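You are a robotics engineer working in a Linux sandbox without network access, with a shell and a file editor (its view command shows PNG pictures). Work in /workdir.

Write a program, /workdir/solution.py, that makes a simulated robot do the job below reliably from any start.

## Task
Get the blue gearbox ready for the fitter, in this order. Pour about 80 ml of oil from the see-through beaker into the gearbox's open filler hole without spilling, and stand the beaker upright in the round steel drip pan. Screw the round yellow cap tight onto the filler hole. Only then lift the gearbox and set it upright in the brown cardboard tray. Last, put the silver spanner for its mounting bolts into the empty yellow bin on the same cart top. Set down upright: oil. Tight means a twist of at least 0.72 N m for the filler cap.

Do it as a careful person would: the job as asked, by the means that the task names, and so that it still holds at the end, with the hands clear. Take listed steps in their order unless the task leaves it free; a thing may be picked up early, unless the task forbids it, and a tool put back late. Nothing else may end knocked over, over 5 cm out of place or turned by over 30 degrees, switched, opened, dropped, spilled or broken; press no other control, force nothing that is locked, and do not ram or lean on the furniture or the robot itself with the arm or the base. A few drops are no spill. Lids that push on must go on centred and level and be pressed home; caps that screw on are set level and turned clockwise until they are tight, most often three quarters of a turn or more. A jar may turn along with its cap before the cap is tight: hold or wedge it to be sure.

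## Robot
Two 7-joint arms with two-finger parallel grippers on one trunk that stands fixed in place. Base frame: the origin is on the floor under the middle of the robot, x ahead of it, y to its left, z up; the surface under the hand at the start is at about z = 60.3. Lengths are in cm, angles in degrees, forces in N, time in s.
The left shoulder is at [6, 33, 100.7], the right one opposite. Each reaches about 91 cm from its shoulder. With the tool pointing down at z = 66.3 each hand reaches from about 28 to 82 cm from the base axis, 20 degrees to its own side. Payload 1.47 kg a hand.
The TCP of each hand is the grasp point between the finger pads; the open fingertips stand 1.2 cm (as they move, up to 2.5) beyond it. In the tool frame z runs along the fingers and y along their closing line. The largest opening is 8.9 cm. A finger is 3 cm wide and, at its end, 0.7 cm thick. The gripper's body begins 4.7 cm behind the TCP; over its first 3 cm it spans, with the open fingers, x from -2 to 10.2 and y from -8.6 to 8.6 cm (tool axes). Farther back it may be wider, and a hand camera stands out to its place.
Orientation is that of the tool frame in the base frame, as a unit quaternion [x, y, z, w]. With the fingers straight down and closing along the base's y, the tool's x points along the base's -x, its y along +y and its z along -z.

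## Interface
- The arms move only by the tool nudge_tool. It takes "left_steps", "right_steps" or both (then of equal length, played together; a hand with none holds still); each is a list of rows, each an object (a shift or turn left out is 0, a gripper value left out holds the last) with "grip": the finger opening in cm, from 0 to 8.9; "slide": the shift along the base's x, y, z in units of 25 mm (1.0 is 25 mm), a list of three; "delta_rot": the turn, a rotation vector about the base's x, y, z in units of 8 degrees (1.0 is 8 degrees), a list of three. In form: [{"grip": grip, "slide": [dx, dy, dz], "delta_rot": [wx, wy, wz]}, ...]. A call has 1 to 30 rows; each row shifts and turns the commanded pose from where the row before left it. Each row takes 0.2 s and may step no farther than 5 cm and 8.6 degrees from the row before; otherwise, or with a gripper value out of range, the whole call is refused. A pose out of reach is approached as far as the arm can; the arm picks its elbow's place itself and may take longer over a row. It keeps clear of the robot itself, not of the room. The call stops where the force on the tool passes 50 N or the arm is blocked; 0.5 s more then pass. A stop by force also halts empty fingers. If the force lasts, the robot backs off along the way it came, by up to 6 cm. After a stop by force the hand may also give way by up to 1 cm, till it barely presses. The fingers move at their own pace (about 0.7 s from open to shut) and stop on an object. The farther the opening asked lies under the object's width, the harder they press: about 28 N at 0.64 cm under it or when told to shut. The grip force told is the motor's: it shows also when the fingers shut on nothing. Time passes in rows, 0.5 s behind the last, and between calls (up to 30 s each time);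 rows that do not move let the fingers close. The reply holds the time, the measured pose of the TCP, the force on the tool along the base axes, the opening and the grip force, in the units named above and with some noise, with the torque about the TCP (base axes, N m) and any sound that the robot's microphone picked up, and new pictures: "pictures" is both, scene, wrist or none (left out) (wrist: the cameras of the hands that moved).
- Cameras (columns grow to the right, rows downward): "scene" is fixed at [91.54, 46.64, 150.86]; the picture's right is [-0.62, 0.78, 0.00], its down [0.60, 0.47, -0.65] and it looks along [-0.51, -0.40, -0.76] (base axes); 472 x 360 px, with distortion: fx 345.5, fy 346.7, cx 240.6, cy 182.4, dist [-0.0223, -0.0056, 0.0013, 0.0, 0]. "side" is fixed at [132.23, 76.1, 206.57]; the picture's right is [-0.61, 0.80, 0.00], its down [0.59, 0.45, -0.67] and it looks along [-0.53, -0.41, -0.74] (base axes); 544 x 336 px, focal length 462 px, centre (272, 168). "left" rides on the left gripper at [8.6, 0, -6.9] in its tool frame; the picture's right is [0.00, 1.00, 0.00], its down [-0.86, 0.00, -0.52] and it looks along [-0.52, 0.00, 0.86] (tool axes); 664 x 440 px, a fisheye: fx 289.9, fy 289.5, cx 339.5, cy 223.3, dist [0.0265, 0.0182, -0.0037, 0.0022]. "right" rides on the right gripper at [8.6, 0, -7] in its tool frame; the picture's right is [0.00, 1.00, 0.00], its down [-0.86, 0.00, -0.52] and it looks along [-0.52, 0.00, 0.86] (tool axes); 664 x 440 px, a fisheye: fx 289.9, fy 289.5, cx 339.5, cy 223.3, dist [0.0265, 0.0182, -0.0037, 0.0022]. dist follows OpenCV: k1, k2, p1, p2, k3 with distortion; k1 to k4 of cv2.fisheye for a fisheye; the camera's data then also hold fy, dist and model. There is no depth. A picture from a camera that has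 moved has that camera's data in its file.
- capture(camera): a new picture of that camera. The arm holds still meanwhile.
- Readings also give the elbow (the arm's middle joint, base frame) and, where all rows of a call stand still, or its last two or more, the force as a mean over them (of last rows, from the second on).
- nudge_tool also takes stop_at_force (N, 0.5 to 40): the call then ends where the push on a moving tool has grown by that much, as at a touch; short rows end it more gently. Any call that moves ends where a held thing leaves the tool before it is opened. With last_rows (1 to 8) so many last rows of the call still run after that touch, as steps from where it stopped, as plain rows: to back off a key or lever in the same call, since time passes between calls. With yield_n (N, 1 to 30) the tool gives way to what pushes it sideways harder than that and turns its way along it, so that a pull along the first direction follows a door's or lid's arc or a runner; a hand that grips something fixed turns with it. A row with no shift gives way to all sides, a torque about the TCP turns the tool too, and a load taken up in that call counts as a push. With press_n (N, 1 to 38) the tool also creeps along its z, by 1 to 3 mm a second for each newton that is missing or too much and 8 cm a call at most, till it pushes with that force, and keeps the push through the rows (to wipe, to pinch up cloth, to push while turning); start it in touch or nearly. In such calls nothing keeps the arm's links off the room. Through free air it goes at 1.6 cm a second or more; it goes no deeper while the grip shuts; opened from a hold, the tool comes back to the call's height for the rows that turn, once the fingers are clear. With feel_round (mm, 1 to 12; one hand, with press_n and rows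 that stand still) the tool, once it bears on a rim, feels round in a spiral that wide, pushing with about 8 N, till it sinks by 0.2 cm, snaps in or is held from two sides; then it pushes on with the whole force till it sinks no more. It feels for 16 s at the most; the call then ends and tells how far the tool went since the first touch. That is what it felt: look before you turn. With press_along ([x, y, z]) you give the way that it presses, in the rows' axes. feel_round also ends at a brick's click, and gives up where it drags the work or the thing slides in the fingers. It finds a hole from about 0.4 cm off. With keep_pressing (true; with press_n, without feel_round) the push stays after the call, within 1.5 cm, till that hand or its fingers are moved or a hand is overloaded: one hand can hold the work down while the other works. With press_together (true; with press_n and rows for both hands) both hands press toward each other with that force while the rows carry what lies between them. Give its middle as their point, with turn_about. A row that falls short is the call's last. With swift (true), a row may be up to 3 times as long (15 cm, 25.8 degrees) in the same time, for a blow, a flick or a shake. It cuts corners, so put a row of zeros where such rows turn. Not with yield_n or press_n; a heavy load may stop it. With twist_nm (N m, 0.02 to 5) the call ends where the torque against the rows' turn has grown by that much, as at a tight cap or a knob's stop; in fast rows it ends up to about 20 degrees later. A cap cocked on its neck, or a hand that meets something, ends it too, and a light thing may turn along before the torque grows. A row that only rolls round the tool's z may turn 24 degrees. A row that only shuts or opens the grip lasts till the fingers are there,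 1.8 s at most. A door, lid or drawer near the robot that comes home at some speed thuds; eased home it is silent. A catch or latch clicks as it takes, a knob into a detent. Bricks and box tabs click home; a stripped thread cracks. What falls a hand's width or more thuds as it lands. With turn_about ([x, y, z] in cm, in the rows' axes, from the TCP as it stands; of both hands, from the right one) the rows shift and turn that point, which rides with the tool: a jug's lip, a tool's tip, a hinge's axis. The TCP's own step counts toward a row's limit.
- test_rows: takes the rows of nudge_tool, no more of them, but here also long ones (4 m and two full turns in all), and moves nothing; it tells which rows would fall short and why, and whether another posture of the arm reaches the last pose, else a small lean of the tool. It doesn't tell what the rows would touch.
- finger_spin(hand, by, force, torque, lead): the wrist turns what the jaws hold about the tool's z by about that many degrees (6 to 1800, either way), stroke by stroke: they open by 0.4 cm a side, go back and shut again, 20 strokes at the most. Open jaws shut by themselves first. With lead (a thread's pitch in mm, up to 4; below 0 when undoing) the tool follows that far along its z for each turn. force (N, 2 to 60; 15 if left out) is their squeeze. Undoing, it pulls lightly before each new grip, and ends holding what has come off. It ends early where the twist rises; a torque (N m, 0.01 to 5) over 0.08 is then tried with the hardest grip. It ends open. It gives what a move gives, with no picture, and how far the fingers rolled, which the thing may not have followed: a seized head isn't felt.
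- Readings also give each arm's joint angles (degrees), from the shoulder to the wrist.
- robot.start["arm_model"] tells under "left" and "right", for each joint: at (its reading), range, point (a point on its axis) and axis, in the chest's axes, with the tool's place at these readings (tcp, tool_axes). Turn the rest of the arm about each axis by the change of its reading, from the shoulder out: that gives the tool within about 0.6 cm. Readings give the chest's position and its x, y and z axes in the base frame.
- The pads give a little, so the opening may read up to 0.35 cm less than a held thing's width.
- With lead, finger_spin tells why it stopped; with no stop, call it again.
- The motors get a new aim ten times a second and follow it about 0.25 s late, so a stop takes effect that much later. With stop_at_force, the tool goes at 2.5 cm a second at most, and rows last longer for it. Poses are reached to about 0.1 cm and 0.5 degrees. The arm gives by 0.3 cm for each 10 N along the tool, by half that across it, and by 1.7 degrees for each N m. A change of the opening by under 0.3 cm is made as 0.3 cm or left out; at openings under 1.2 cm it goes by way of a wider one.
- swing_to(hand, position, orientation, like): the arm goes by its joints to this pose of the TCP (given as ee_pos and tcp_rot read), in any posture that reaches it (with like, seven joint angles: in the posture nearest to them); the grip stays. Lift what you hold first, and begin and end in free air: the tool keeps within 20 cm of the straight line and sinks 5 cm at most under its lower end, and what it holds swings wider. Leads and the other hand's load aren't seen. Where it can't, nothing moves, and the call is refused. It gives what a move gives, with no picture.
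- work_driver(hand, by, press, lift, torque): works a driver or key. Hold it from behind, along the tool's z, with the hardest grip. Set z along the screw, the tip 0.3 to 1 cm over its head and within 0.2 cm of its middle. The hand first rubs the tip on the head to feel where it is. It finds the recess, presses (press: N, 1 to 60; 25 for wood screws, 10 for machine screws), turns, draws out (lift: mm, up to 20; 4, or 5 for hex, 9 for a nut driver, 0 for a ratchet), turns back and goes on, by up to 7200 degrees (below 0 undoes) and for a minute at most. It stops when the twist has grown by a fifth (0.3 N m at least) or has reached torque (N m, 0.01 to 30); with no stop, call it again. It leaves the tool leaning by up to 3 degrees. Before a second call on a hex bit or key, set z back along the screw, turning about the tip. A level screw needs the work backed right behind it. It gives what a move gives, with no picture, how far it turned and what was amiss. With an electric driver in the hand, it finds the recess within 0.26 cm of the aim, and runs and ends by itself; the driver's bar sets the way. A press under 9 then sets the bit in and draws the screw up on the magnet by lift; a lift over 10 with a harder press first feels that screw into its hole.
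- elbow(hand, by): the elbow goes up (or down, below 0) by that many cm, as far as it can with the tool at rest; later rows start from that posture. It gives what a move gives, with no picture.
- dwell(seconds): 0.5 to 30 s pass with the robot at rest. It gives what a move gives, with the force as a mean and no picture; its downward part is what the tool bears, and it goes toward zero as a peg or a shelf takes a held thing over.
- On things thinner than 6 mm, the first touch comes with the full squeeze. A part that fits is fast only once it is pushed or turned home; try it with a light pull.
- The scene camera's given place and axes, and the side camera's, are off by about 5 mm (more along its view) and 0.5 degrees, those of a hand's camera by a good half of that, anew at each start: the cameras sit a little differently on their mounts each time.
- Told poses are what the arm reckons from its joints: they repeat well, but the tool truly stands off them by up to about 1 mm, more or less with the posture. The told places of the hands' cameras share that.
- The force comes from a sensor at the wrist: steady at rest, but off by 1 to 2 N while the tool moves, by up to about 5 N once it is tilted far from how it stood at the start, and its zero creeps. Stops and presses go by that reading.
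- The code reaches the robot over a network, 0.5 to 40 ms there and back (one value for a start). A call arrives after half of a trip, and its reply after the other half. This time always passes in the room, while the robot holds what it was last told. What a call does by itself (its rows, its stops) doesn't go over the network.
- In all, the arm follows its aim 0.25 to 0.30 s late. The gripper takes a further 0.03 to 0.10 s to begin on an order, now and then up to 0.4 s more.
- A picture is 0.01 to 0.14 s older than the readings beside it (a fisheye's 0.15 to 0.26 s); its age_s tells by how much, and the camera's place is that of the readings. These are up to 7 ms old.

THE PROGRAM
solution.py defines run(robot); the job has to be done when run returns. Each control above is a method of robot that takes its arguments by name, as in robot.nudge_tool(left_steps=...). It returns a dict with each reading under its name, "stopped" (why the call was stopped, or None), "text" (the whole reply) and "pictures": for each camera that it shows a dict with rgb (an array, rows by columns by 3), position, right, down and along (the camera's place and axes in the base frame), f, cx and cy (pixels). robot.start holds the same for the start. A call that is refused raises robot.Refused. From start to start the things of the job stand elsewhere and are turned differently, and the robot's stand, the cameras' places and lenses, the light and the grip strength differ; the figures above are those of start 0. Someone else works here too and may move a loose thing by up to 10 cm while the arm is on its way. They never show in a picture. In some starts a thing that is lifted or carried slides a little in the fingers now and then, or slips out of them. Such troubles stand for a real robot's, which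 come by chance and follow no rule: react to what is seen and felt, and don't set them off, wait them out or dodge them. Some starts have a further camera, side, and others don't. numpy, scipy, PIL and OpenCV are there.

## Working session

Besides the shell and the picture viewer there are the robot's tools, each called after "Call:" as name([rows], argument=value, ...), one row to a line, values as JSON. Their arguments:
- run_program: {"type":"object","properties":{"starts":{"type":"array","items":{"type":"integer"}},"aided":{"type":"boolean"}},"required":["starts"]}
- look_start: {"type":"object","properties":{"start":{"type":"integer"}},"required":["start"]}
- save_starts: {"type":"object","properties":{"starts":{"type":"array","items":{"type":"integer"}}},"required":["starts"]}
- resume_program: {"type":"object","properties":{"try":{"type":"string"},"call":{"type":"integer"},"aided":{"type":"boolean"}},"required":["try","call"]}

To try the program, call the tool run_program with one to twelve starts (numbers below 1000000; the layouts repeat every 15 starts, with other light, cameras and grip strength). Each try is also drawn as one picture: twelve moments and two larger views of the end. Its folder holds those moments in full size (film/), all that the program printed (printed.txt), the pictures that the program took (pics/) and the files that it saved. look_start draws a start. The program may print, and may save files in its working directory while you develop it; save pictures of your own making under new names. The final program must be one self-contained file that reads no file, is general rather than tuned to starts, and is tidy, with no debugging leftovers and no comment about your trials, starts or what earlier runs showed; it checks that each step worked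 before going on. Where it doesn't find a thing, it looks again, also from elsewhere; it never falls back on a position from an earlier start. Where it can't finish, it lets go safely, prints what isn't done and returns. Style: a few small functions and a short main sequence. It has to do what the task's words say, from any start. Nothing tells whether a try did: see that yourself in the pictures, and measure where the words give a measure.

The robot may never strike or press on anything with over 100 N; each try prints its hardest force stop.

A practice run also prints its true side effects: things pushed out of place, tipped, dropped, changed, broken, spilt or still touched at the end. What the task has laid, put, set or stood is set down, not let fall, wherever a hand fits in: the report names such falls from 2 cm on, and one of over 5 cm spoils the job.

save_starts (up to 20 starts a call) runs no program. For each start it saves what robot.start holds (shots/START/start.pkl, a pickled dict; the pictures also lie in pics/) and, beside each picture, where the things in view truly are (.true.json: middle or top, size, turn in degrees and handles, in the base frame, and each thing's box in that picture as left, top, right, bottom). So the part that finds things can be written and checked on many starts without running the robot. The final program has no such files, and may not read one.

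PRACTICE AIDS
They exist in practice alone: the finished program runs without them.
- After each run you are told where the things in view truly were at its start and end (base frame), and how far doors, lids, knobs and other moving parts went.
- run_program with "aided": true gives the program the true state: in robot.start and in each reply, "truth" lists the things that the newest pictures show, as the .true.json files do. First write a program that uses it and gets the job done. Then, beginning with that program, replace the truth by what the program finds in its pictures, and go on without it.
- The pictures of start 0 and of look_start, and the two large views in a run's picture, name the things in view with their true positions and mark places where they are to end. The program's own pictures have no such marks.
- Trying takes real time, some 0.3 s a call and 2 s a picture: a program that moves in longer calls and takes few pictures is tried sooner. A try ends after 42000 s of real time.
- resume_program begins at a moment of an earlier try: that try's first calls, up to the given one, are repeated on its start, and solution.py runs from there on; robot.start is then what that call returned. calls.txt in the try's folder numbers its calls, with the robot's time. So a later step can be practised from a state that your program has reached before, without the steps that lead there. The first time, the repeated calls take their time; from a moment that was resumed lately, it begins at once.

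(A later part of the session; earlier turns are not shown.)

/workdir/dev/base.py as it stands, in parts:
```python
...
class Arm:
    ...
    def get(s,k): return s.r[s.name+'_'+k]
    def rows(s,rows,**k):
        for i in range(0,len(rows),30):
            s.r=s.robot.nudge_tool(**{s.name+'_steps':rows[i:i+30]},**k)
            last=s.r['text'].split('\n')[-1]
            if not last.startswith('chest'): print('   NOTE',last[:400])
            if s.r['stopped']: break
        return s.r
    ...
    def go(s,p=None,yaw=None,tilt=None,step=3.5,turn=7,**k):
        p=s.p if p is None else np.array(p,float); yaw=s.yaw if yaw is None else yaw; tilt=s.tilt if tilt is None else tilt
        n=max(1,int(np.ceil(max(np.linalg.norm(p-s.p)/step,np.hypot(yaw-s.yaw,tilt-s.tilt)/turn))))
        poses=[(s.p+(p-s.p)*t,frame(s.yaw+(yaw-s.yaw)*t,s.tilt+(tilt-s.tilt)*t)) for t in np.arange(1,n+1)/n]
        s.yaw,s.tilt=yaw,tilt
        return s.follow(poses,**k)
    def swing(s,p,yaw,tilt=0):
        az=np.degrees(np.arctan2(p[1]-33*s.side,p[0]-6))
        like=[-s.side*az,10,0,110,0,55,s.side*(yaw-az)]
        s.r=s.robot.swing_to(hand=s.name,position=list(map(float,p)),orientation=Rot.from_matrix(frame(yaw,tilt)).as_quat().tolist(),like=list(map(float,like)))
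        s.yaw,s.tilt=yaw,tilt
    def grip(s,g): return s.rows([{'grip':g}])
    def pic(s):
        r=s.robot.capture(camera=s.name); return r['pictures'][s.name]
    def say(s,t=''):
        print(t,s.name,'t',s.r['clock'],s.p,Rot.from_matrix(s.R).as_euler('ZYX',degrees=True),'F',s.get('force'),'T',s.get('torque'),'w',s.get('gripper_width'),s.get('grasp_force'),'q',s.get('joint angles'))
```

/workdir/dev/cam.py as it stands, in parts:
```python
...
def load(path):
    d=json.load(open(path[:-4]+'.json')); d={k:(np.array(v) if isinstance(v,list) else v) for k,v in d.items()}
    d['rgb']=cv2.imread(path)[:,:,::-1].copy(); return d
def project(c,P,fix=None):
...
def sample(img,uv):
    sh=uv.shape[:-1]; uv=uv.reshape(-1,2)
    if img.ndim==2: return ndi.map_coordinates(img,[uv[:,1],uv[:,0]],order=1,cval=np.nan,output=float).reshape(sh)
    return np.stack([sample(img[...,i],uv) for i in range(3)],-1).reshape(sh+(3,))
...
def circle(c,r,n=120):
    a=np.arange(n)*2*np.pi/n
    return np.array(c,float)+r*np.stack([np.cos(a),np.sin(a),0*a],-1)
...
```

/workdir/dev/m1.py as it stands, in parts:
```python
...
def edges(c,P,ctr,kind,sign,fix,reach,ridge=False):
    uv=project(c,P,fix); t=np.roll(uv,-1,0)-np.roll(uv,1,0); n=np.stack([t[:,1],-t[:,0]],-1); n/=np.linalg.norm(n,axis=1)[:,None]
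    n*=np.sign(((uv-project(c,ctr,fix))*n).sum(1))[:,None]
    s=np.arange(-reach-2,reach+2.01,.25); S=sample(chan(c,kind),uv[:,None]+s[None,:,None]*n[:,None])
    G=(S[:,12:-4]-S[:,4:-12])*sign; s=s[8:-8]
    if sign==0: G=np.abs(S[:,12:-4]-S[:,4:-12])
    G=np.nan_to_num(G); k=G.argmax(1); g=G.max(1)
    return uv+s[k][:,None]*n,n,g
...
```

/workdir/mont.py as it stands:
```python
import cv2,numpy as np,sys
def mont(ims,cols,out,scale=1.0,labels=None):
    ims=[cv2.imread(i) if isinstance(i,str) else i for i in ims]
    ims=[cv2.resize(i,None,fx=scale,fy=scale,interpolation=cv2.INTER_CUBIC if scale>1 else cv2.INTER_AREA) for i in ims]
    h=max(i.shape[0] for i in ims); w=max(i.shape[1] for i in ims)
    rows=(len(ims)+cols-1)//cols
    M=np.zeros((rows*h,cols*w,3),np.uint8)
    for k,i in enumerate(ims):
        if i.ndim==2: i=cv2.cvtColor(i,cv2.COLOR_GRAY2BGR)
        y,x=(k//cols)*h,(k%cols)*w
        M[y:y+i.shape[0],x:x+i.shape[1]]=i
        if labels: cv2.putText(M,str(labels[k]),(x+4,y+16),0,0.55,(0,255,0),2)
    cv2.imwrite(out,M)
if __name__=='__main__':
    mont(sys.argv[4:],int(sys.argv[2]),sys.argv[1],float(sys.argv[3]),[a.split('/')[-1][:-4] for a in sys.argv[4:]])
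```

View /workdir/v/a.png

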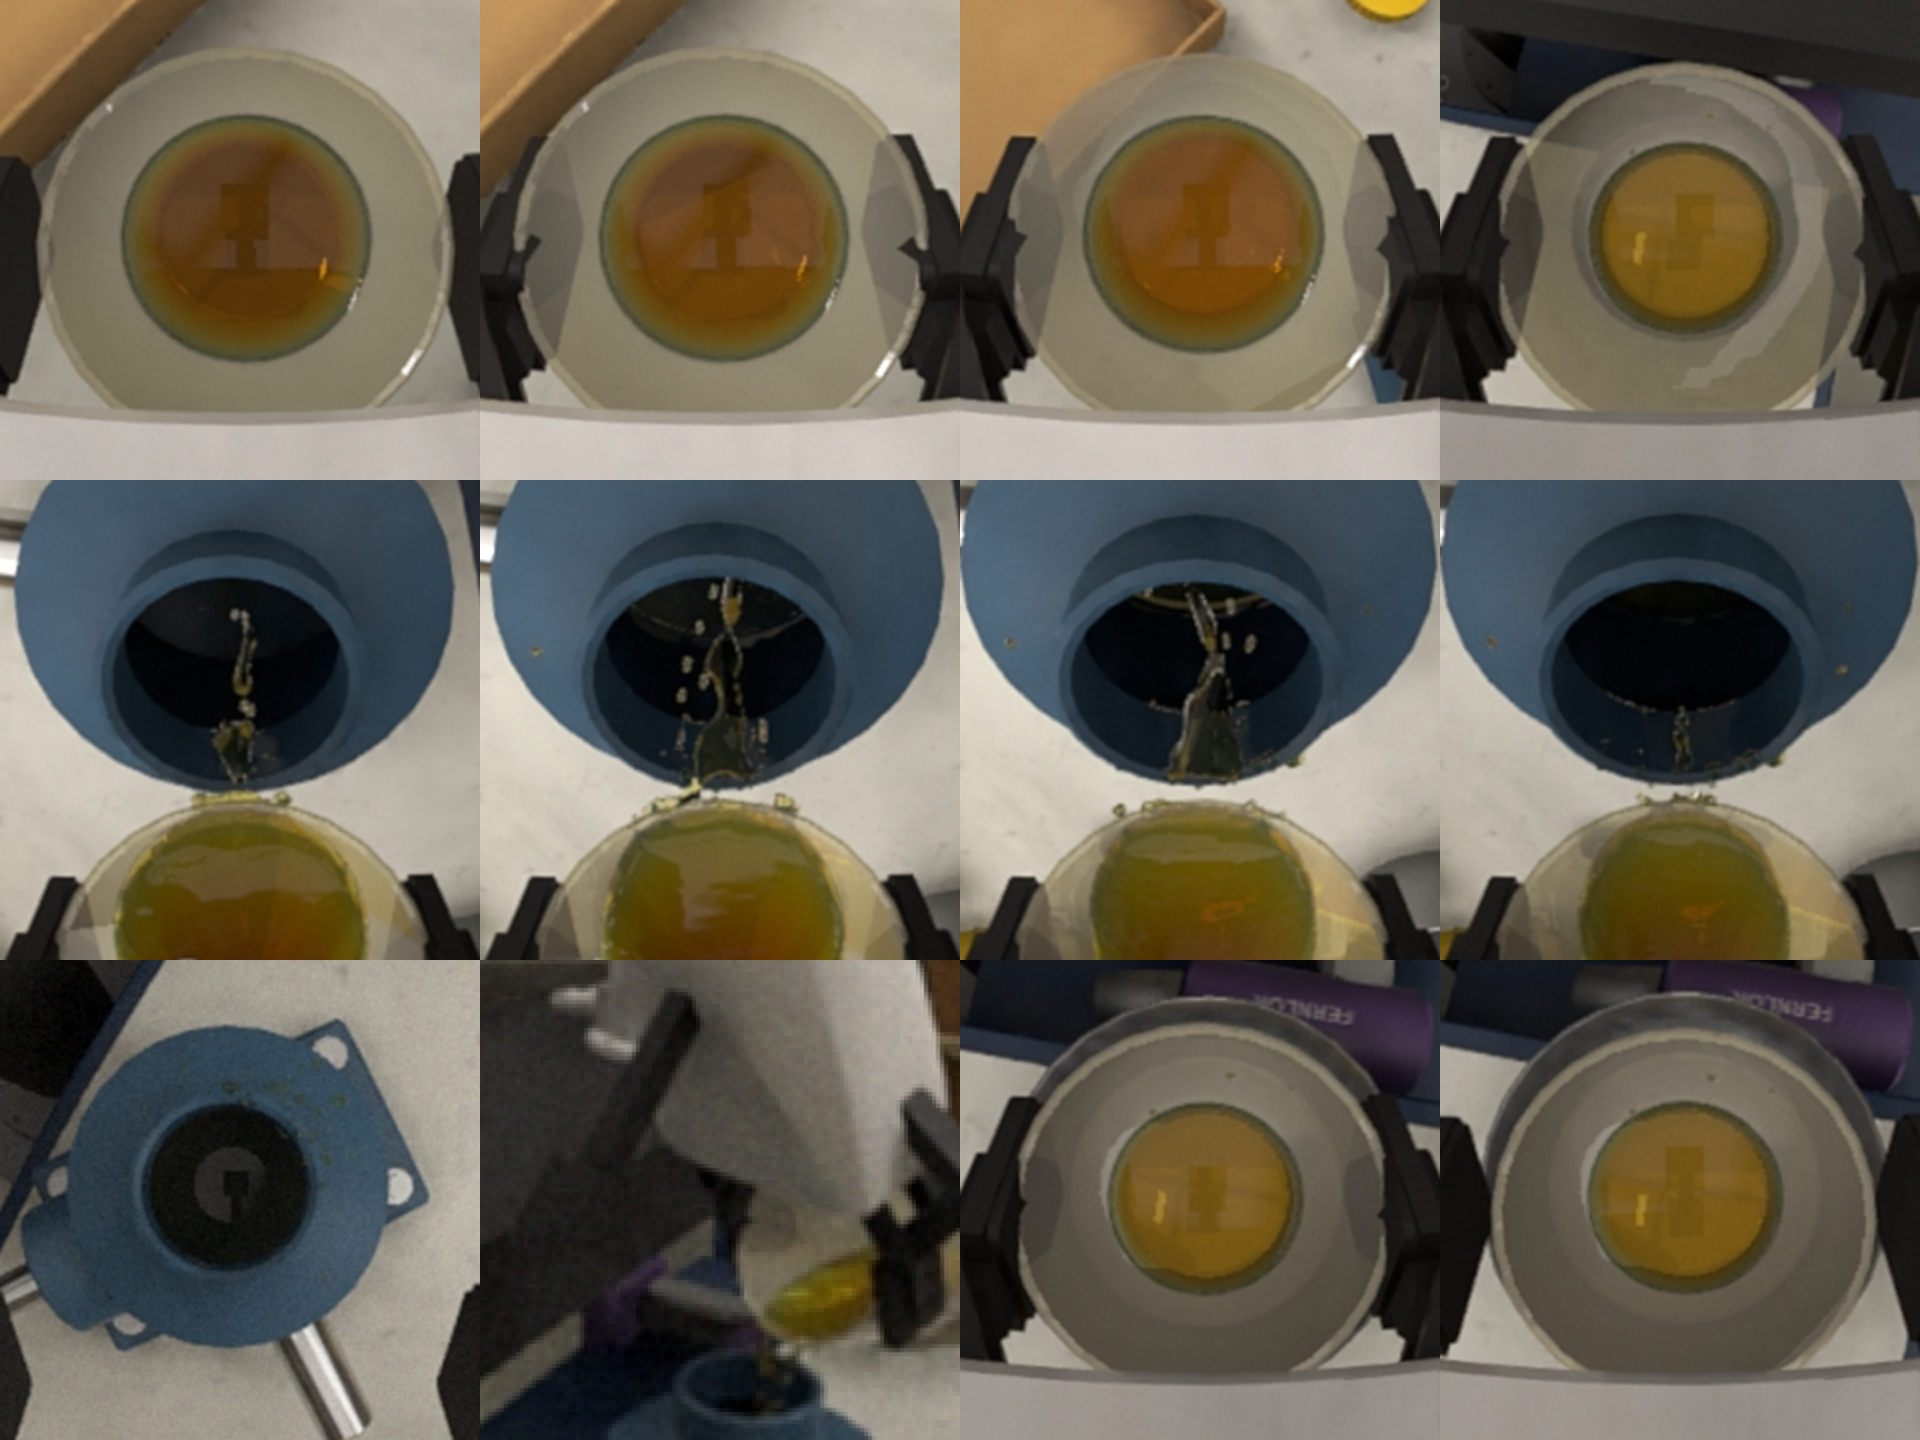

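```bash
cd /workdir; cat > dev/m3.py <<'E'
from m1 import *
V={int(f.split('/')[-1][:3]):load(f) for f in glob.glob('runs/005_start0/pics/*left.png')}
def polar(c,ctr,r0,r1,fix=None,n=180):
    r=np.arange(r0,r1,.01); a=np.arange(n)*2*np.pi/n
    P=np.array(ctr)+r[:,None,None]*np.stack([np.cos(a),np.sin(a),0*a],-1)[None]
    return np.nan_to_num(sample(c['rgb'].astype(float),project(c,P,fix)))
def fit(v,c,r,kind,sign,fix,free='xyz',reaches=(8,4,2,2),rf=None):
    x=np.array(c,float)
    for reach in reaches:
        rr=rf(x[2]) if rf else r
        uv,nn,g=edges(V[v],circle(x,rr,120),x,kind,sign,fix,reach); ok=(g>3)&(uv[:,1]<385)
        f=lambda x:((project(V[v],circle(x,rf(x[2]) if rf else r,120),fix)-uv)*nn).sum(1)[ok]
        o=least_squares(f,x,loss='cauchy',f_scale=.5); x=o.x
    return x,np.median(abs(o.fun))
fix=np.zeros(6)
rin=lambda z0:(lambda z:3.4-(z0-z)*.4/12)
for v,z in ((35,72.3),(37,72.3),(40,72.3),(43,72.3),(106,72.7),(108,72.7),(101,72.7)):
    c=[49.2,-.55] if v<50 else [25.3,26.7]
    print(v,'rim',*fit(v,c+[z],3.6,'lum',0,fix),'oil',*fit(v,c+[67 if v<50 else 63.7],0,'lum',1,fix,rf=rin(z)))
print(46,*fit(46,[49.2,-.55,85.6],3.6,'lum',0,fix),*fit(46,[49.2,-.55,80.3],0,'lum',1,fix,rf=rin(85.6)),'tcp 49.2,-.55,84.19')
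print(48,*fit(48,[31.23,-1.84,84.9],3.6,'lum',0,fix),*fit(48,[31.23,-1.84,79.6],0,'lum',1,fix,rf=rin(84.9)),'tcp 31.23 -1.84 83.62')
print(95,*fit(95,[31.17,-1.9,84.6],3.6,'lum',0,fix),*fit(95,[31.17,-1.9,75.6],0,'lum',1,fix,rf=rin(84.6)),'tcp 31.17 -1.9  83.63')
print(99,*fit(99,[25.03,26.7,86.8],3.6,'lum',0,fix),*fit(99,[25.03,26.7,77.8],0,'lum',1,fix,rf=rin(86.8)),'tcp 25.03 26.7  85.99')
for v in (52,55,58,65,88,92): print(v,'hole',*fit(v,[29.76,-5.76,72.06],2.345,'lum',1,fix))
E
python3 dev/m3.py
```

```text
35 rim [49.44  -0.702 71.395] 0.2638500352706401 oil [49.497 -0.689 66.314] 0.23370575893802173
37 rim [49.516 -0.738 71.437] 0.333546166837633 oil [49.525 -0.736 66.411] 0.1250027743697671
40 rim [49.501 -0.733 71.458] 0.2769180204002444 oil [49.503 -0.738 66.417] 0.04344095543351448
43 rim [49.083 -0.538 72.385] 1.0973150572547978 oil [49.516 -0.721 66.427] 0.247425601264174
106 rim [24.946 26.565 71.853] 0.2795668679795589 oil [24.947 26.556 63.934] 0.23856969872320005
108 rim [24.618 27.016 75.022] 0.704694316413017 oil [24.923 26.521 63.85 ] 0.23798166030172768
101 rim [24.796 26.499 71.906] 0.44343449706400895 oil [24.872 26.51  63.978] 0.24665777020670326
46 [49.545 -0.727 84.852] 0.7044537224553473 [49.611 -0.795 79.698] 0.24481154960409068 tcp 49.2,-.55,84.19
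48 [31.201 -2.189 84.341] 0.9767375306542823 [31.166 -2.393 78.697] 0.2443551961690062 tcp 31.23 -1.84 83.62
95 [31.159 -2.286 83.968] 0.462801964141446 [31.316 -1.814 76.012] 0.24536192748478516 tcp 31.17 -1.9  83.63
99 [24.661 26.482 86.269] 0.26430772242189177 [24.697 26.529 78.153] 0.23770856735031953 tcp 25.03 26.7  85.99
52 hole [30.108 -5.65  71.27 ] 0.23869162439676822
55 hole [30.176 -5.466 71.386] 0.22949153302494293
58 hole [30.115 -5.398 71.408] 0.24378390116679172
65 hole [30.11  -5.376 71.479] 0.2278923131952479
88 hole [29.937 -5.565 72.175] 0.7543376941682816
92 hole [30.063 -5.444 71.349] 0.2435922961194777
```

```bash
cd /workdir; cat > dev/e4.py <<'E'
def run(robot):
    R=Arm(robot,'right'); L=Arm(robot,'left')
    g=np.array([29.76,-5.76,72.06]); cap=np.array([50,-20.4,61.9])
    L.swing([56,30,84],-90,0)
    R.swing([56,2,96],90,100); R.say()
    for gr in (8.9,6.4,3.0,1.2):
        L.grip(gr); L.go(hold=2); R.pic()
    L.say(); L.go(None,0,0,hold=2); R.pic(); L.say()
    L.grip(8.9); L.go(hold=2); R.pic()
    L.go([45,40,92],0,0)
    R.swing([50,-20.4,85],-60,0); R.say()
    R.go([50,-20.4,66],hold=2); R.pic()
    R.grip(6.4); R.go([56,-26,64]); R.go([56,-26,61],step=.2,stop_at_force=3); R.say('touch 6.4'); R.go([56,-26,64])
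    R.grip(8.9); R.go([56,-26,61],step=.2,stop_at_force=3); R.say('touch 8.9'); R.go([56,-26,64])
    R.grip(1.2); R.go([56,-26,61],step=.2,stop_at_force=3); R.say('touch 1.2'); R.go([56,-26,66])
    R.grip(8.0)
    R.go([50,-20.4,66]); R.go([50,-20.4,62.6],step=1,hold=2); R.pic()
    R.grip(5.5); R.say('cap'); R.pic()
    R.go([50,-20.4,78],hold=2); R.say(); R.pic()
    R.go([g[0],g[1],78],190,hold=2); R.say(); R.pic()
    R.go([g[0],g[1],74.9],step=1,hold=2); R.say(); R.pic()
    R.go([g[0],g[1],71.5],step=.2,stop_at_force=5); R.say('touch'); R.pic()
    R.rows([{'slide':[0,0,0]}]*6,press_n=10); R.say('pressed'); R.pic()
    for i in range(11):
        R.rows([{'delta_rot':[0,0,-5/8]}]*6,press_n=20,twist_nm=0.9); R.say(i)
        if i%3==2 or R.r['stopped']: R.pic()
        if R.r['stopped']: break
    print(R.r['text'])
    R.pic()
E
cat dev/base.py dev/e4.py > solution.py
```

```text
(no output)
```

Call:
run_program(starts=[0])

```text
start 0: the program ran to its end; ended at 87 s after 65 calls; force stops 0; side effects: gearbox/cap is still touched; picture: runs/006_start0/film.png
truly, at the start (base frame, cm): oil beaker middle [49.2, -0.6, 66.3], turned 167.0 degrees; worm gearbox middle [30.9, -9.0, 66.2], turned -124.0 degrees; wash beaker top [25.1, 26.7, 60.7], turned 8.0 degrees; kit tray top [66.8, 1.7, 60.7], turned 85.0 degrees; spanner middle [42.0, 22.0, 60.7], turned 90.0 degrees; parts bin middle [65.4, 30.6, 66.8], turned -90.0 degrees; filler cap middle [50.0, -20.4, 61.1], turned -90.0 degrees; cleaning pan middle [25.1, 26.7, 63.3], turned 8.0 degrees; kit tray middle [66.8, 1.7, 62.8], turned 85.0 degrees
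truly, at the end (base frame, cm): oil beaker middle [49.2, -0.6, 66.3], turned 167.0 degrees; worm gearbox middle [31.0, -9.0, 66.2], turned -124.0 degrees; wash beaker top [25.1, 26.7, 60.7], turned 8.0 degrees; kit tray top [66.8, 1.7, 60.7], turned 85.0 degrees; spanner middle [42.0, 22.0, 60.7], turned 90.0 degrees; parts bin middle [65.4, 30.6, 66.8], turned -90.0 degrees; filler cap middle [29.8, -5.8, 71.7], turned -166.0 degrees; cleaning pan middle [25.1, 26.7, 63.3], turned 8.0 degrees; kit tray middle [66.8, 1.7, 62.8], turned 85.0 degrees; tool cart first drawer middle [61.2, 2.0, 47.5], slid to 0.0 (shut 0.0, open 46.0)
truly, parts that move: tool cart first drawer slides from 0 (shut) to 460 (open) mm: 0 at the start, 0 to 0 on the way, 0 at the end; tool cart second drawer slides from 0 (shut) to 460 (open) mm: 0 at the start, 0 to 0 on the way, 0 at the end
  0.04 -179.77] F [-6.5, -3.5, 19.1] T [-0.04, 0.1, 0.04] w 6.32 26.5 q [22.0, 12.3, 24.1, 150.8, -15.9, 18.8, -99.6]
1 right t 70.5 [29.72 -5.65 73.51] [ 130.1     0.05 -179.9 ] F [-6.2, -3.2, 17.1] T [-0.04, 0.15, 0.05] w 6.32 26.9 q [28.0, 11.9, 18.7, 150.8, -12.4, 18.5, -71.9]
2 right t 72.3 [29.8  -5.63 73.46] [ 100.3     0.07 -179.91] F [-5.9, -3.2, 18.9] T [-0.12, 0.17, 0.04] w 6.32 26.9 q [33.7, 11.7, 13.6, 150.8, -8.8, 18.1, -44.9]
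3 right t 74.1 [29.85 -5.61 73.41] [ 70.3   -0.09 179.93] F [-4.0, -2.4, 17.3] T [-0.11, 0.15, 0.06] w 6.32 26.9 q [39.6, 11.6, 8.3, 150.9, -5.2, 17.7, -17.7]
4 right t 75.8 [29.91 -5.66 73.4 ] [ 39.99  -0.28 179.77] F [-3.3, -4.2, 19.6] T [-0.14, 0.15, 0.06] w 6.32 26.8 q [46.0, 11.5, 2.4, 151.1, -2.3, 17.3, 10.5]
5 right t 77.6 [29.96 -5.74 73.37] [ 10.21  -0.44 179.73] F [-1.5, -6.6, 19.8] T [-0.13, 0.19, 0.06] w 6.32 26.7 q [52.4, 11.5, -3.3, 151.1, 0.9, 17.3, 38.1]
6 right t 79.6 [29.96 -5.81 73.29] [-20.28  -0.25 179.93] F [-2.2, -8.2, 19.4] T [-0.12, 0.11, 0.07] w 6.32 26.7 q [58.2, 11.7, -8.6, 151.0, 5.2, 17.5, 65.2]
7 right t 81.3 [29.93 -5.89 73.26] [-50.16  -0.3  179.89] F [-1.9, -8.0, 19.6] T [-0.14, 0.12, 0.08] w 6.32 27.1 q [64.5, 12.0, -14.1, 151.0, 8.7, 17.7, 92.5]
8 right t 83.1 [29.86 -5.95 73.23] [-80.18  -0.07 179.91] F [-3.4, -9.2, 21.0] T [-0.08, 0.09, 0.06] w 6.32 26.7 q [70.4, 12.4, -19.2, 150.9, 13.2, 17.9, 119.1]
9 right t 84.9 [29.78 -5.93 73.17] [-109.79   -0.09  179.93] F [-5.9, -8.3, 20.2] T [-0.01, -0.02, 0.07] w 6.32 27.0 q [76.4, 13.1, -24.4, 150.8, 17.7, 18.2, 145.5]
10 right t 86.7 [29.7  -5.89 73.16] [-139.87   -0.15 -179.93] F [-6.7, -6.9, 21.0] T [-0.08, -0.01, 0.07] w 6.32 26.6 q [82.8, 14.0, -29.8, 150.6, 22.3, 18.6, 172.4]
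clock: 86.7
left_ee_pos: [44.94, 40.04, 92.0]
left_tcp_rot: [1.0, 0.003, 0.002, -0.001]
left_force: [0.4, 0.0, 0.4]
left_torque: [-0.01, 0.06, 0.0]
left_gripper_width: 8.84
left_grasp_force: 0.0
left_joint angles: [0.1, -11.0, -10.0, 136.8, -2.4, 53.8, -8.0]
left_elbow: [5.49, 33.91, 130.4]
right_ee_pos: [29.7, -5.89, 73.16]
right_tcp_rot: [-0.343, 0.939, -0.001, -0.001]
right_force: [-6.7, -6.9, 21.0]
right_torque: [-0.08, -0.01, 0.07]
right_gripper_width: 6.32
right_grasp_force: 26.6
right_joint angles: [82.8, 14.0, -29.8, 150.6, 22.3, 18.6, 172.4]
right_elbow: [10.0, -21.9, 127.99]
right joints allow a turn about the tool's z of: [30.0, -360.0]
chest position: [-0.02, -0.0, 100.7]
chest axes: [[1.0, 0.0, 0.0004], [0.0, 1.0, 0.0001], [-0.0004, -0.0001, 1.0]]
```

```bash
cd /workdir; R=runs/006_start0; cut -c1-170 $R/printed.txt | head -18;  ls $R/pics/*.png | tr '\n' ' ' | sed 's#runs/006_start0/pics/##g'; cat > dev/m4.py <<'E'
from m1 import *
fs=sorted(glob.glob('runs/006_start0/pics/*right.png'))[1:]
fix=np.load('dev/fix0.npy'); ims=[]
for f in [fs[0],fs[1],fs[3],fs[5]]:
    c=load(f); a=np.arange(-12,12,.05); b=np.arange(28,-4,-.05)
    Z,X=np.meshgrid(84+b,56+a,indexing='ij')
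    uv=project(c,np.stack([X,np.full_like(X,30),Z],-1),fix).astype(np.float32)
    o=cv2.remap(c['rgb'],uv[...,0],uv[...,1],cv2.INTER_CUBIC)[:,:,::-1]; o=(255*(o/255.)**.55).astype(np.uint8).copy()
    for k in range(0,640,40): o[k,::4]=(0,0,255) if k!=560 else (0,255,0)
    for k in range(0,480,40): o[::4,k]=(0,0,255) if k!=240 else (0,255,0)
    ims.append(o)
for f in fs[6:14]:
    ims.append(cv2.imread(f)[120:440,100:580])
mont([np.vstack([ims[i],ims[4+i],ims[8+i]]) for i in range(4)],4,'v/a.png')
E
python3 dev/m4.py
```

```text
 right t 5.5 [56.01  2.   96.  ] [-90.9  -79.96   1.07] F [2.6, 0.6, 0.7] T [-0.08, -0.12, 0.41] w 8.88 0.0 q [-47.2, 84.3, 80.8, 114.1, 41.8, 31.5, -130.6]
 left t 14.1 [56.03 29.97 84.01] [ -90.08   -0.16 -180.  ] F [0.0, 0.0, 0.2] T [-0.01, 0.01, 0.0] w 1.2 0.0 q [-3.6, 15.6, 7.3, 119.7, -2.6, 44.9, -84.8]
 left t 17.7 [56.02 29.97 84.  ] [ -0.12   0.46 179.77] F [0.0, 0.2, 0.3] T [-0.03, 0.01, 0.0] w 1.2 0.0 q [7.0, 15.8, -3.7, 119.3, 1.8, 45.4, 2.0]
 right t 26.7 [ 50.02 -20.42  85.03] [-60.    -0.16 179.96] F [0.1, -0.2, 0.0] T [0.03, 0.0, 0.0] w 8.88 0.0 q [14.6, 7.3, 1.4, 129.0, -0.3, 43.7, 76.2]
   NOTE stopped in row 11 (right hand): the force on the tool changed by as much as was asked; the commanded pose now lies on the row's line, as far along as the tool got
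touch 6.4 right t 33.8 [ 56.05 -25.98  62.26] [ -59.9    0.  -180. ] F [0.3, -0.3, 0.5] T [0.06, 0.03, -0.01] w 6.4 0.0 q [7.5, 46.5, 0.4, 115.2, -0.9, 18.2, 68.6]
   NOTE stopped in row 16 (right hand): the force on the tool changed by as much as was asked; the commanded pose now lies on the row's line, as far along as the tool got
touch 8.9 right t 39.3 [ 56.03 -26.04  61.47] [ -59.9    0.  -180. ] F [-0.1, -0.4, 0.2] T [0.05, 0.0, 0.0] w 8.88 0.0 q [7.7, 47.8, 0.2, 114.7, -0.6, 17.5, 68.3]
   NOTE stopped in row 8 (right hand): the force on the tool changed by as much as was asked; the commanded pose now lies on the row's line, as far along as the tool got
touch 1.2 right t 43.7 [ 56.02 -25.99  62.76] [ -59.9    0.  -180. ] F [0.1, 0.0, 0.2] T [0.0, 0.01, 0.0] w 1.16 0.0 q [7.9, 45.7, 0.1, 115.7, -0.3, 18.7, 68.1]
cap right t 50.5 [ 50.04 -20.36  62.59] [ -59.9     0.41 -179.97] F [0.2, 0.1, 0.3] T [-0.01, 0.02, 0.0] w 6.32 27.5 q [15.8, 41.7, 0.2, 126.0, 1.2, 12.5, 74.7]
 right t 52.5 [ 49.96 -20.4   77.96] [ -59.9    -0.1  -179.94] F [0.2, -0.4, 0.0] T [0.06, 0.03, 0.0] w 6.32 27.7 q [17.8, 16.2, -1.7, 131.4, 0.7, 32.4, 75.4]
 right t 61.3 [29.87 -5.65 77.94] [-170.37    0.   -180.  ] F [-0.2, -0.1, 0.2] T [0.02, -0.04, -0.01] w 6.32 26.7 q [12.4, 2.8, 36.0, 151.1, -3.7, 26.6, -138.0]
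 right t 63.0 [29.67 -5.77 74.86] [-169.9    0.  -180. ] F [0.0, -0.1, 0.4] T [0.02, 0.0, 0.0] w 6.32 26.5 q [14.2, 9.8, 32.2, 151.2, -14.6, 21.0, -130.4]
   NOTE stopped in row 8 (right hand): the force on the tool changed by as much as was asked; the commanded pose now lies on the row's line, as far along as the tool got
touch right t 65.2 [29.65 -5.78 73.63] [-169.9    -0.11  179.99] F [-1.3, 1.2, -0.4] T [-0.08, -0.12, 0.02] w 6.32 25.9 q [15.8, 12.7, 29.5, 150.8, -19.1, 19.1, -127.2]
pressed right t 67.0 [29.65 -5.78 73.62] [-169.79   -0.24 -179.91] F [-6.2, -1.8, 10.2] T [-0.1, -0.07, -0.05] w 6.32 26.3 q [15.8, 12.8, 29.6, 150.7, -19.2, 19.3, -127.2
0 right t 68.8 [29.67 -5.7  73.53] [ 160.3     0.04 -179.77] F [-6.5, -3.5, 19.1] T [-0.04, 0.1, 0.04] w 6.32 26.5 q [22.0, 12.3, 24.1, 150.8, -15.9, 18.8, -99.6]
000_left.png 000_right.png 000_scene.png 000_side.png 006_right.png 009_right.png 013_right.png 016_right.png 019_right.png 022_right.png 027_right.png 044_right.png 047_right.png 049_right.png 053_right.png 055_right.png 058_right.png 060_right.png 065_right.png 070_right.png 075_right.png 079_right.png 
```

View /workdir/v/a.png

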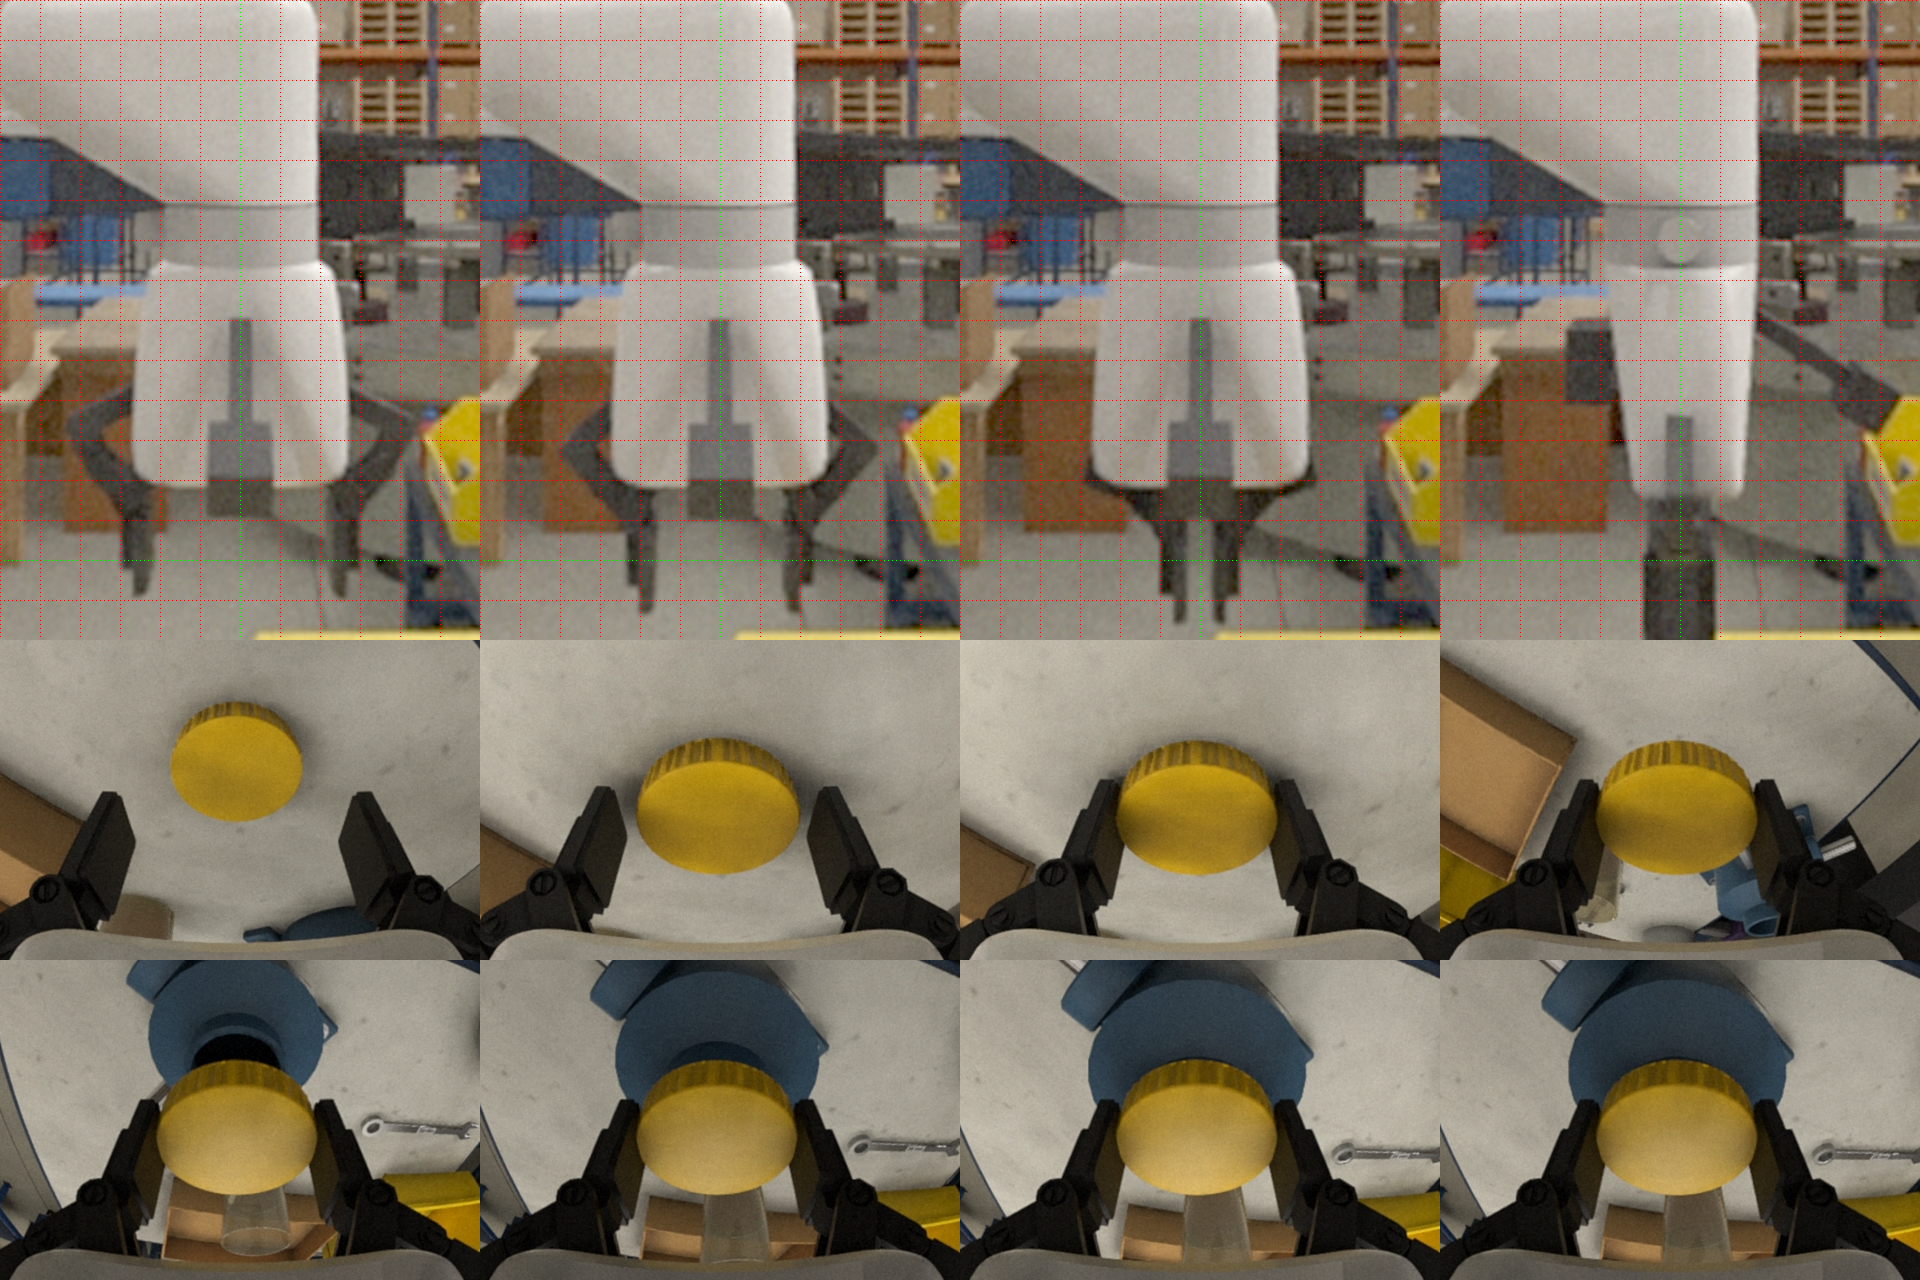

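```bash
cd /workdir; tail -3 runs/006_start0/calls.txt; cat > dev/e5.py <<'E'
def run(robot):
    R=Arm(robot,'right'); L=Arm(robot,'left'); R.yaw=-140; R.tilt=0
    g=np.array([29.76,-5.76,72.06])
    R.go(R.p+[0,0,.3]); R.grip(7.6); R.say('open')
    R.go([g[0],g[1],72.8],150,turn=20,hold=2); R.say('back')
    R.grip(0.0); R.say('grip'); R.pic()
    R.rows([{'slide':[0,0,0]}]*6,press_n=25); R.say('pressed')
    for i in range(40):
        big=abs(R.get('torque')[2])<0.15
        R.rows([{'delta_rot':[0,0,(-4 if big else -1)/8]}]*3,press_n=25,keep_pressing=True); R.say(i)
        if R.r['stopped'] or R.get('torque')[2]>1.05: break
    R.pic()
    R.rows([{'delta_rot':[0,0,1/8]}]*2); R.say('relax')
    R.yaw=Rot.from_matrix(R.R).as_euler('ZYX',degrees=True)[0]
    R.go(R.p+[0,0,.7]); R.say('unload'); R.grip(8.0); R.pic()
    R.go([g[0],g[1],72.5],hold=2); R.grip(0); R.say('grip'); R.pic()
    R.go([g[0],g[1],76],step=.7,hold=4); R.say('lift'); R.pic()
    R.go([g[0],g[1],86],step=1.5,hold=4); R.say('lift'); R.pic()
    R.r=robot.dwell(seconds=10); R.say(); R.pic()
    R.go([55,-10,86],R.yaw-60,step=2,turn=4,hold=4); R.say(); R.pic()
    R.go([g[0],g[1],86],R.yaw+60,step=2,turn=4,hold=4); R.say(); R.pic()
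    R.go([g[0],g[1],74.5],step=1.5); R.go([g[0],g[1],72],step=.2,stop_at_force=8); R.say('down'); R.pic()
    R.grip(8.9); R.go([g[0],g[1],85])
E
cat dev/base.py dev/e5.py > solution.py
```

```text
63 84.9 s nudge_tool
64 86.7 s nudge_tool
65 86.7 s capture
```

Call:
resume_program(try="runs/006_start0", call=65)

```text
start 0: the program ran to its end; ended at 163 s after 49 calls; force stops 0; side effects: none; picture: runs/007_start0/film.png
truly, at the start (base frame, cm): oil beaker middle [49.2, -0.6, 66.3], turned 167.0 degrees; worm gearbox middle [30.9, -9.0, 66.2], turned -124.0 degrees; wash beaker top [25.1, 26.7, 60.7], turned 8.0 degrees; kit tray top [66.8, 1.7, 60.7], turned 85.0 degrees; spanner middle [42.0, 22.0, 60.7], turned 90.0 degrees; parts bin middle [65.4, 30.6, 66.8], turned -90.0 degrees; filler cap middle [50.0, -20.4, 61.1], turned -90.0 degrees; cleaning pan middle [25.1, 26.7, 63.3], turned 8.0 degrees; kit tray middle [66.8, 1.7, 62.8], turned 85.0 degrees
truly, at the end (base frame, cm): oil beaker middle [49.2, -0.6, 66.3], turned 167.0 degrees; worm gearbox middle [30.8, -7.5, 66.2], turned -136.0 degrees; wash beaker top [25.1, 26.7, 60.7], turned 8.0 degrees; kit tray top [66.8, 1.7, 60.7], turned 85.0 degrees; spanner middle [42.0, 22.0, 60.7], turned 90.0 degrees; parts bin middle [65.4, 30.6, 66.8], turned -90.0 degrees; filler cap middle [30.3, -4.2, 71.7], turned 164.0 degrees; cleaning pan middle [25.1, 26.7, 63.3], turned 8.0 degrees; kit tray middle [66.8, 1.7, 62.8], turned 85.0 degrees
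truly, parts that move: tool cart first drawer slides from 0 (shut) to 460 (open) mm: 0 at the start, 0 to 0 on the way, 0 at the end; tool cart second drawer slides from 0 (shut) to 460 (open) mm: 0 at the start, 0 to 0 on the way, 0 at the end
1 q [35.3, 15.4, 11.6, 149.5, -11.1, 15.7, -40.0]
15 right t 115.4 [30.08 -5.21 71.99] [ 94.21  -0.16 179.99] F [-0.5, -3.4, 23.2] T [-0.18, 0.42, 0.58] w 6.36 27.9 q [35.9, 15.4, 11.1, 149.6, -10.4, 15.5, -37.5]
16 right t 116.6 [30.09 -5.21 71.98] [ 91.62   0.   180.  ] F [-0.3, -4.5, 25.6] T [-0.18, 0.51, 0.78] w 6.32 27.8 q [36.8, 15.3, 10.3, 149.5, -10.2, 15.6, -35.0]
17 right t 117.8 [30.1  -5.2  72.01] [ 88.7   -0.49 179.84] F [-0.9, -2.8, 23.3] T [-0.01, 0.51, 0.85] w 6.32 26.9 q [37.1, 15.2, 10.1, 149.8, -9.3, 15.0, -32.9]
18 right t 118.9 [30.11 -5.21 72.02] [ 85.7   -0.33 179.85] F [-1.3, -4.0, 25.7] T [0.0, 0.58, 0.97] w 6.28 27.9 q [37.9, 15.2, 9.4, 149.7, -8.9, 15.1, -30.2]
19 right t 120.1 [30.11 -5.14 72.03] [ 83.03  -0.49 179.87] F [0.3, -3.3, 24.6] T [0.02, 0.54, 1.09] w 6.32 27.6 q [38.5, 15.1, 8.9, 149.8, -8.3, 14.9, -28.0]
relax right t 121.1 [30.11 -5.13 72.03] [ 83.03  -0.49 179.87] F [-1.3, -1.2, 21.6] T [0.11, 0.35, -0.02] w 6.32 27.8 q [38.5, 15.1, 8.9, 149.8, -8.2, 14.9, -28.0]
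unload right t 121.8 [30.1  -5.14 72.04] [ 83.11  -0.5  179.87] F [2.7, 4.0, 4.9] T [0.17, 0.21, -0.01] w 6.32 27.0 q [38.6, 15.1, 8.9, 149.9, -8.2, 14.9, -28.0]
grip right t 125.9 [29.88 -6.22 72.39] [ 82.29   0.78 179.46] F [6.7, -3.2, 5.0] T [0.09, -0.08, -0.07] w 6.32 28.2 q [39.3, 13.3, 7.7, 151.2, -9.5, 16.1, -26.4]
lift right t 129.3 [29.31 -5.85 75.72] [  83.35    0.35 -179.53] F [-0.4, -0.4, -21.5] T [0.09, -0.13, -0.01] w 6.32 27.2 q [36.4, 6.3, 12.4, 151.7, -3.1, 22.9, -31.8]
lift right t 132.9 [29.79 -5.73 85.97] [  83.19    0.26 -179.77] F [0.3, -0.3, -21.6] T [0.08, -0.07, 0.01] w 6.32 26.9 q [36.3, -11.0, 12.7, 147.7, 3.5, 43.5, -37.0]
 right t 143.4 [29.71 -5.7  86.05] [  83.35    0.26 -179.77] F [0.5, -0.2, -21.1] T [0.04, 0.01, 0.0] w 6.32 27.0 q [36.3, -11.1, 12.8, 147.6, 3.5, 43.6, -37.0]
 right t 148.7 [ 55.11 -10.1   86.04] [  23.07   -0.02 -179.89] F [0.2, 0.1, -21.5] T [-0.08, 0.02, 0.0] w 6.36 27.8 q [23.9, 20.3, 1.2, 108.8, -0.5, 50.9, 2.2]
 right t 153.9 [29.71 -5.69 86.01] [  82.71   -0.23 -179.74] F [-0.2, -0.3, -21.3] T [-0.02, -0.05, 0.0] w 6.36 28.3 q [34.7, -11.5, 14.4, 148.1, 4.5, 43.0, -37.1]
   NOTE stopped in row 12 (right hand): the force on the tool changed by as much as was asked; the commanded pose now lies on the row's line, as far along as the tool got
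down right t 159.8 [29.75 -5.71 73.1 ] [  83.03    0.02 -179.68] F [0.1, 0.0, -21.3] T [0.0, -0.13, 0.0] w 6.36 27.5 q [34.2, 12.4, 13.0, 150.9, -8.5, 17.4, -27.9]
```

```bash
cd /workdir; R=runs/007_start0; cut -c1-135 $R/printed.txt | head -22; python3 mont.py v/a.png 4 0.6 $(ls $R/pics/*right.png | tail -12)
```

```text
open right t 89.2 [29.7  -5.87 73.14] [-140.01   -0.04 -179.89] F [0.2, -0.2, -0.2] T [0.03, 0.04, 0.01] w 7.6 0.1 q [83.0, 13.9, -29.9
back right t 93.2 [29.76 -5.61 72.52] [149.84   0.19 179.83] F [-0.1, -0.5, 0.5] T [0.06, -0.01, 0.01] w 7.6 0.1 q [23.2, 14.6, 22.1, 1
grip right t 94.9 [29.73 -5.7  72.53] [ 149.84    0.06 -179.78] F [-2.0, -2.3, 1.6] T [0.06, 0.0, -0.01] w 6.36 28.1 q [23.1, 14.6, 22.
pressed right t 96.7 [29.73 -5.69 72.51] [ 149.73    0.2  -179.7 ] F [-7.2, -8.5, 23.7] T [-0.16, 0.16, -0.08] w 6.36 28.2 q [23.2, 14.
0 right t 97.9 [29.74 -5.68 72.49] [ 139.04    0.23 -179.72] F [-5.6, -8.4, 22.4] T [-0.35, 0.18, 0.52] w 6.36 28.1 q [25.4, 14.5, 20.3
1 right t 99.0 [29.75 -5.66 72.46] [ 136.21    0.45 -179.81] F [-5.3, -8.8, 22.3] T [-0.27, 0.26, 0.64] w 6.36 27.6 q [26.5, 14.5, 19.4
2 right t 100.3 [29.78 -5.63 72.41] [ 133.33    0.15 -179.94] F [-5.0, -7.7, 21.7] T [-0.3, 0.11, 0.67] w 6.32 27.9 q [27.0, 14.6, 18.9
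3 right t 101.5 [29.82 -5.62 72.32] [130.31   0.1  179.95] F [-4.7, -8.4, 24.0] T [-0.15, 0.13, 0.76] w 6.32 27.1 q [27.6, 14.7, 18.2, 
4 right t 102.6 [29.82 -5.52 72.27] [127.18   0.05 179.85] F [-3.6, -8.5, 23.2] T [-0.04, 0.2, 0.72] w 6.32 26.6 q [28.4, 14.9, 17.5, 1
5 right t 103.8 [29.83 -5.49 72.22] [124.82   0.35 179.69] F [-5.8, -7.2, 25.3] T [-0.19, 0.11, 0.88] w 6.32 27.0 q [29.6, 14.9, 16.5, 
6 right t 105.0 [29.89 -5.46 72.12] [121.85   0.13 179.53] F [-4.5, -5.2, 23.5] T [-0.16, 0.19, 0.86] w 6.36 27.5 q [30.0, 15.1, 16.1, 
7 right t 106.1 [29.94 -5.41 72.05] [118.5    0.2  179.88] F [-3.8, -5.8, 23.7] T [-0.16, 0.23, 0.7] w 6.36 27.5 q [30.8, 15.3, 15.4, 1
8 right t 107.3 [30.02 -5.34 72.03] [115.58   0.26 179.97] F [-2.3, -5.3, 25.4] T [-0.19, 0.41, 0.81] w 6.36 27.0 q [31.5, 15.5, 14.8, 
9 right t 108.4 [30.04 -5.35 72.02] [112.68   0.03 179.84] F [-1.0, -5.1, 25.4] T [-0.3, 0.57, 0.89] w 6.36 28.1 q [31.7, 15.4, 14.5, 1
10 right t 109.6 [30.06 -5.32 72.02] [109.38  -0.16 179.97] F [-1.8, -4.3, 24.1] T [-0.21, 0.33, 0.8] w 6.36 27.8 q [32.2, 15.4, 14.2, 
11 right t 110.8 [30.07 -5.29 72.04] [106.51   0.   180.  ] F [-1.8, -3.9, 24.4] T [-0.24, 0.35, 0.78] w 6.36 27.8 q [33.1, 15.4, 13.4,
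12 right t 111.9 [30.07 -5.28 72.03] [103.32  -0.16 179.98] F [-1.8, -4.6, 24.0] T [-0.15, 0.4, 0.76] w 6.36 28.5 q [33.6, 15.4, 13.0, 
13 right t 113.1 [30.07 -5.23 72.  ] [100.39  -0.16 179.99] F [-0.4, -3.3, 22.8] T [-0.19, 0.37, 0.66] w 6.36 27.0 q [34.4, 15.4, 12.3,
14 right t 114.3 [30.07 -5.22 72.  ] [ 97.22  -0.16 179.99] F [-2.3, -1.4, 22.1] T [-0.14, 0.22, 0.6] w 6.36 28.1 q [35.3, 15.4, 11.6, 
15 right t 115.4 [30.08 -5.21 71.99] [ 94.21  -0.16 179.99] F [-0.5, -3.4, 23.2] T [-0.18, 0.42, 0.58] w 6.36 27.9 q [35.9, 15.4, 11.1,
16 right t 116.6 [30.09 -5.21 71.98] [ 91.62   0.   180.  ] F [-0.3, -4.5, 25.6] T [-0.18, 0.51, 0.78] w 6.32 27.8 q [36.8, 15.3, 10.3,
17 right t 117.8 [30.1  -5.2  72.01] [ 88.7   -0.49 179.84] F [-0.9, -2.8, 23.3] T [-0.01, 0.51, 0.85] w 6.32 26.9 q [37.1, 15.2, 10.1,
```

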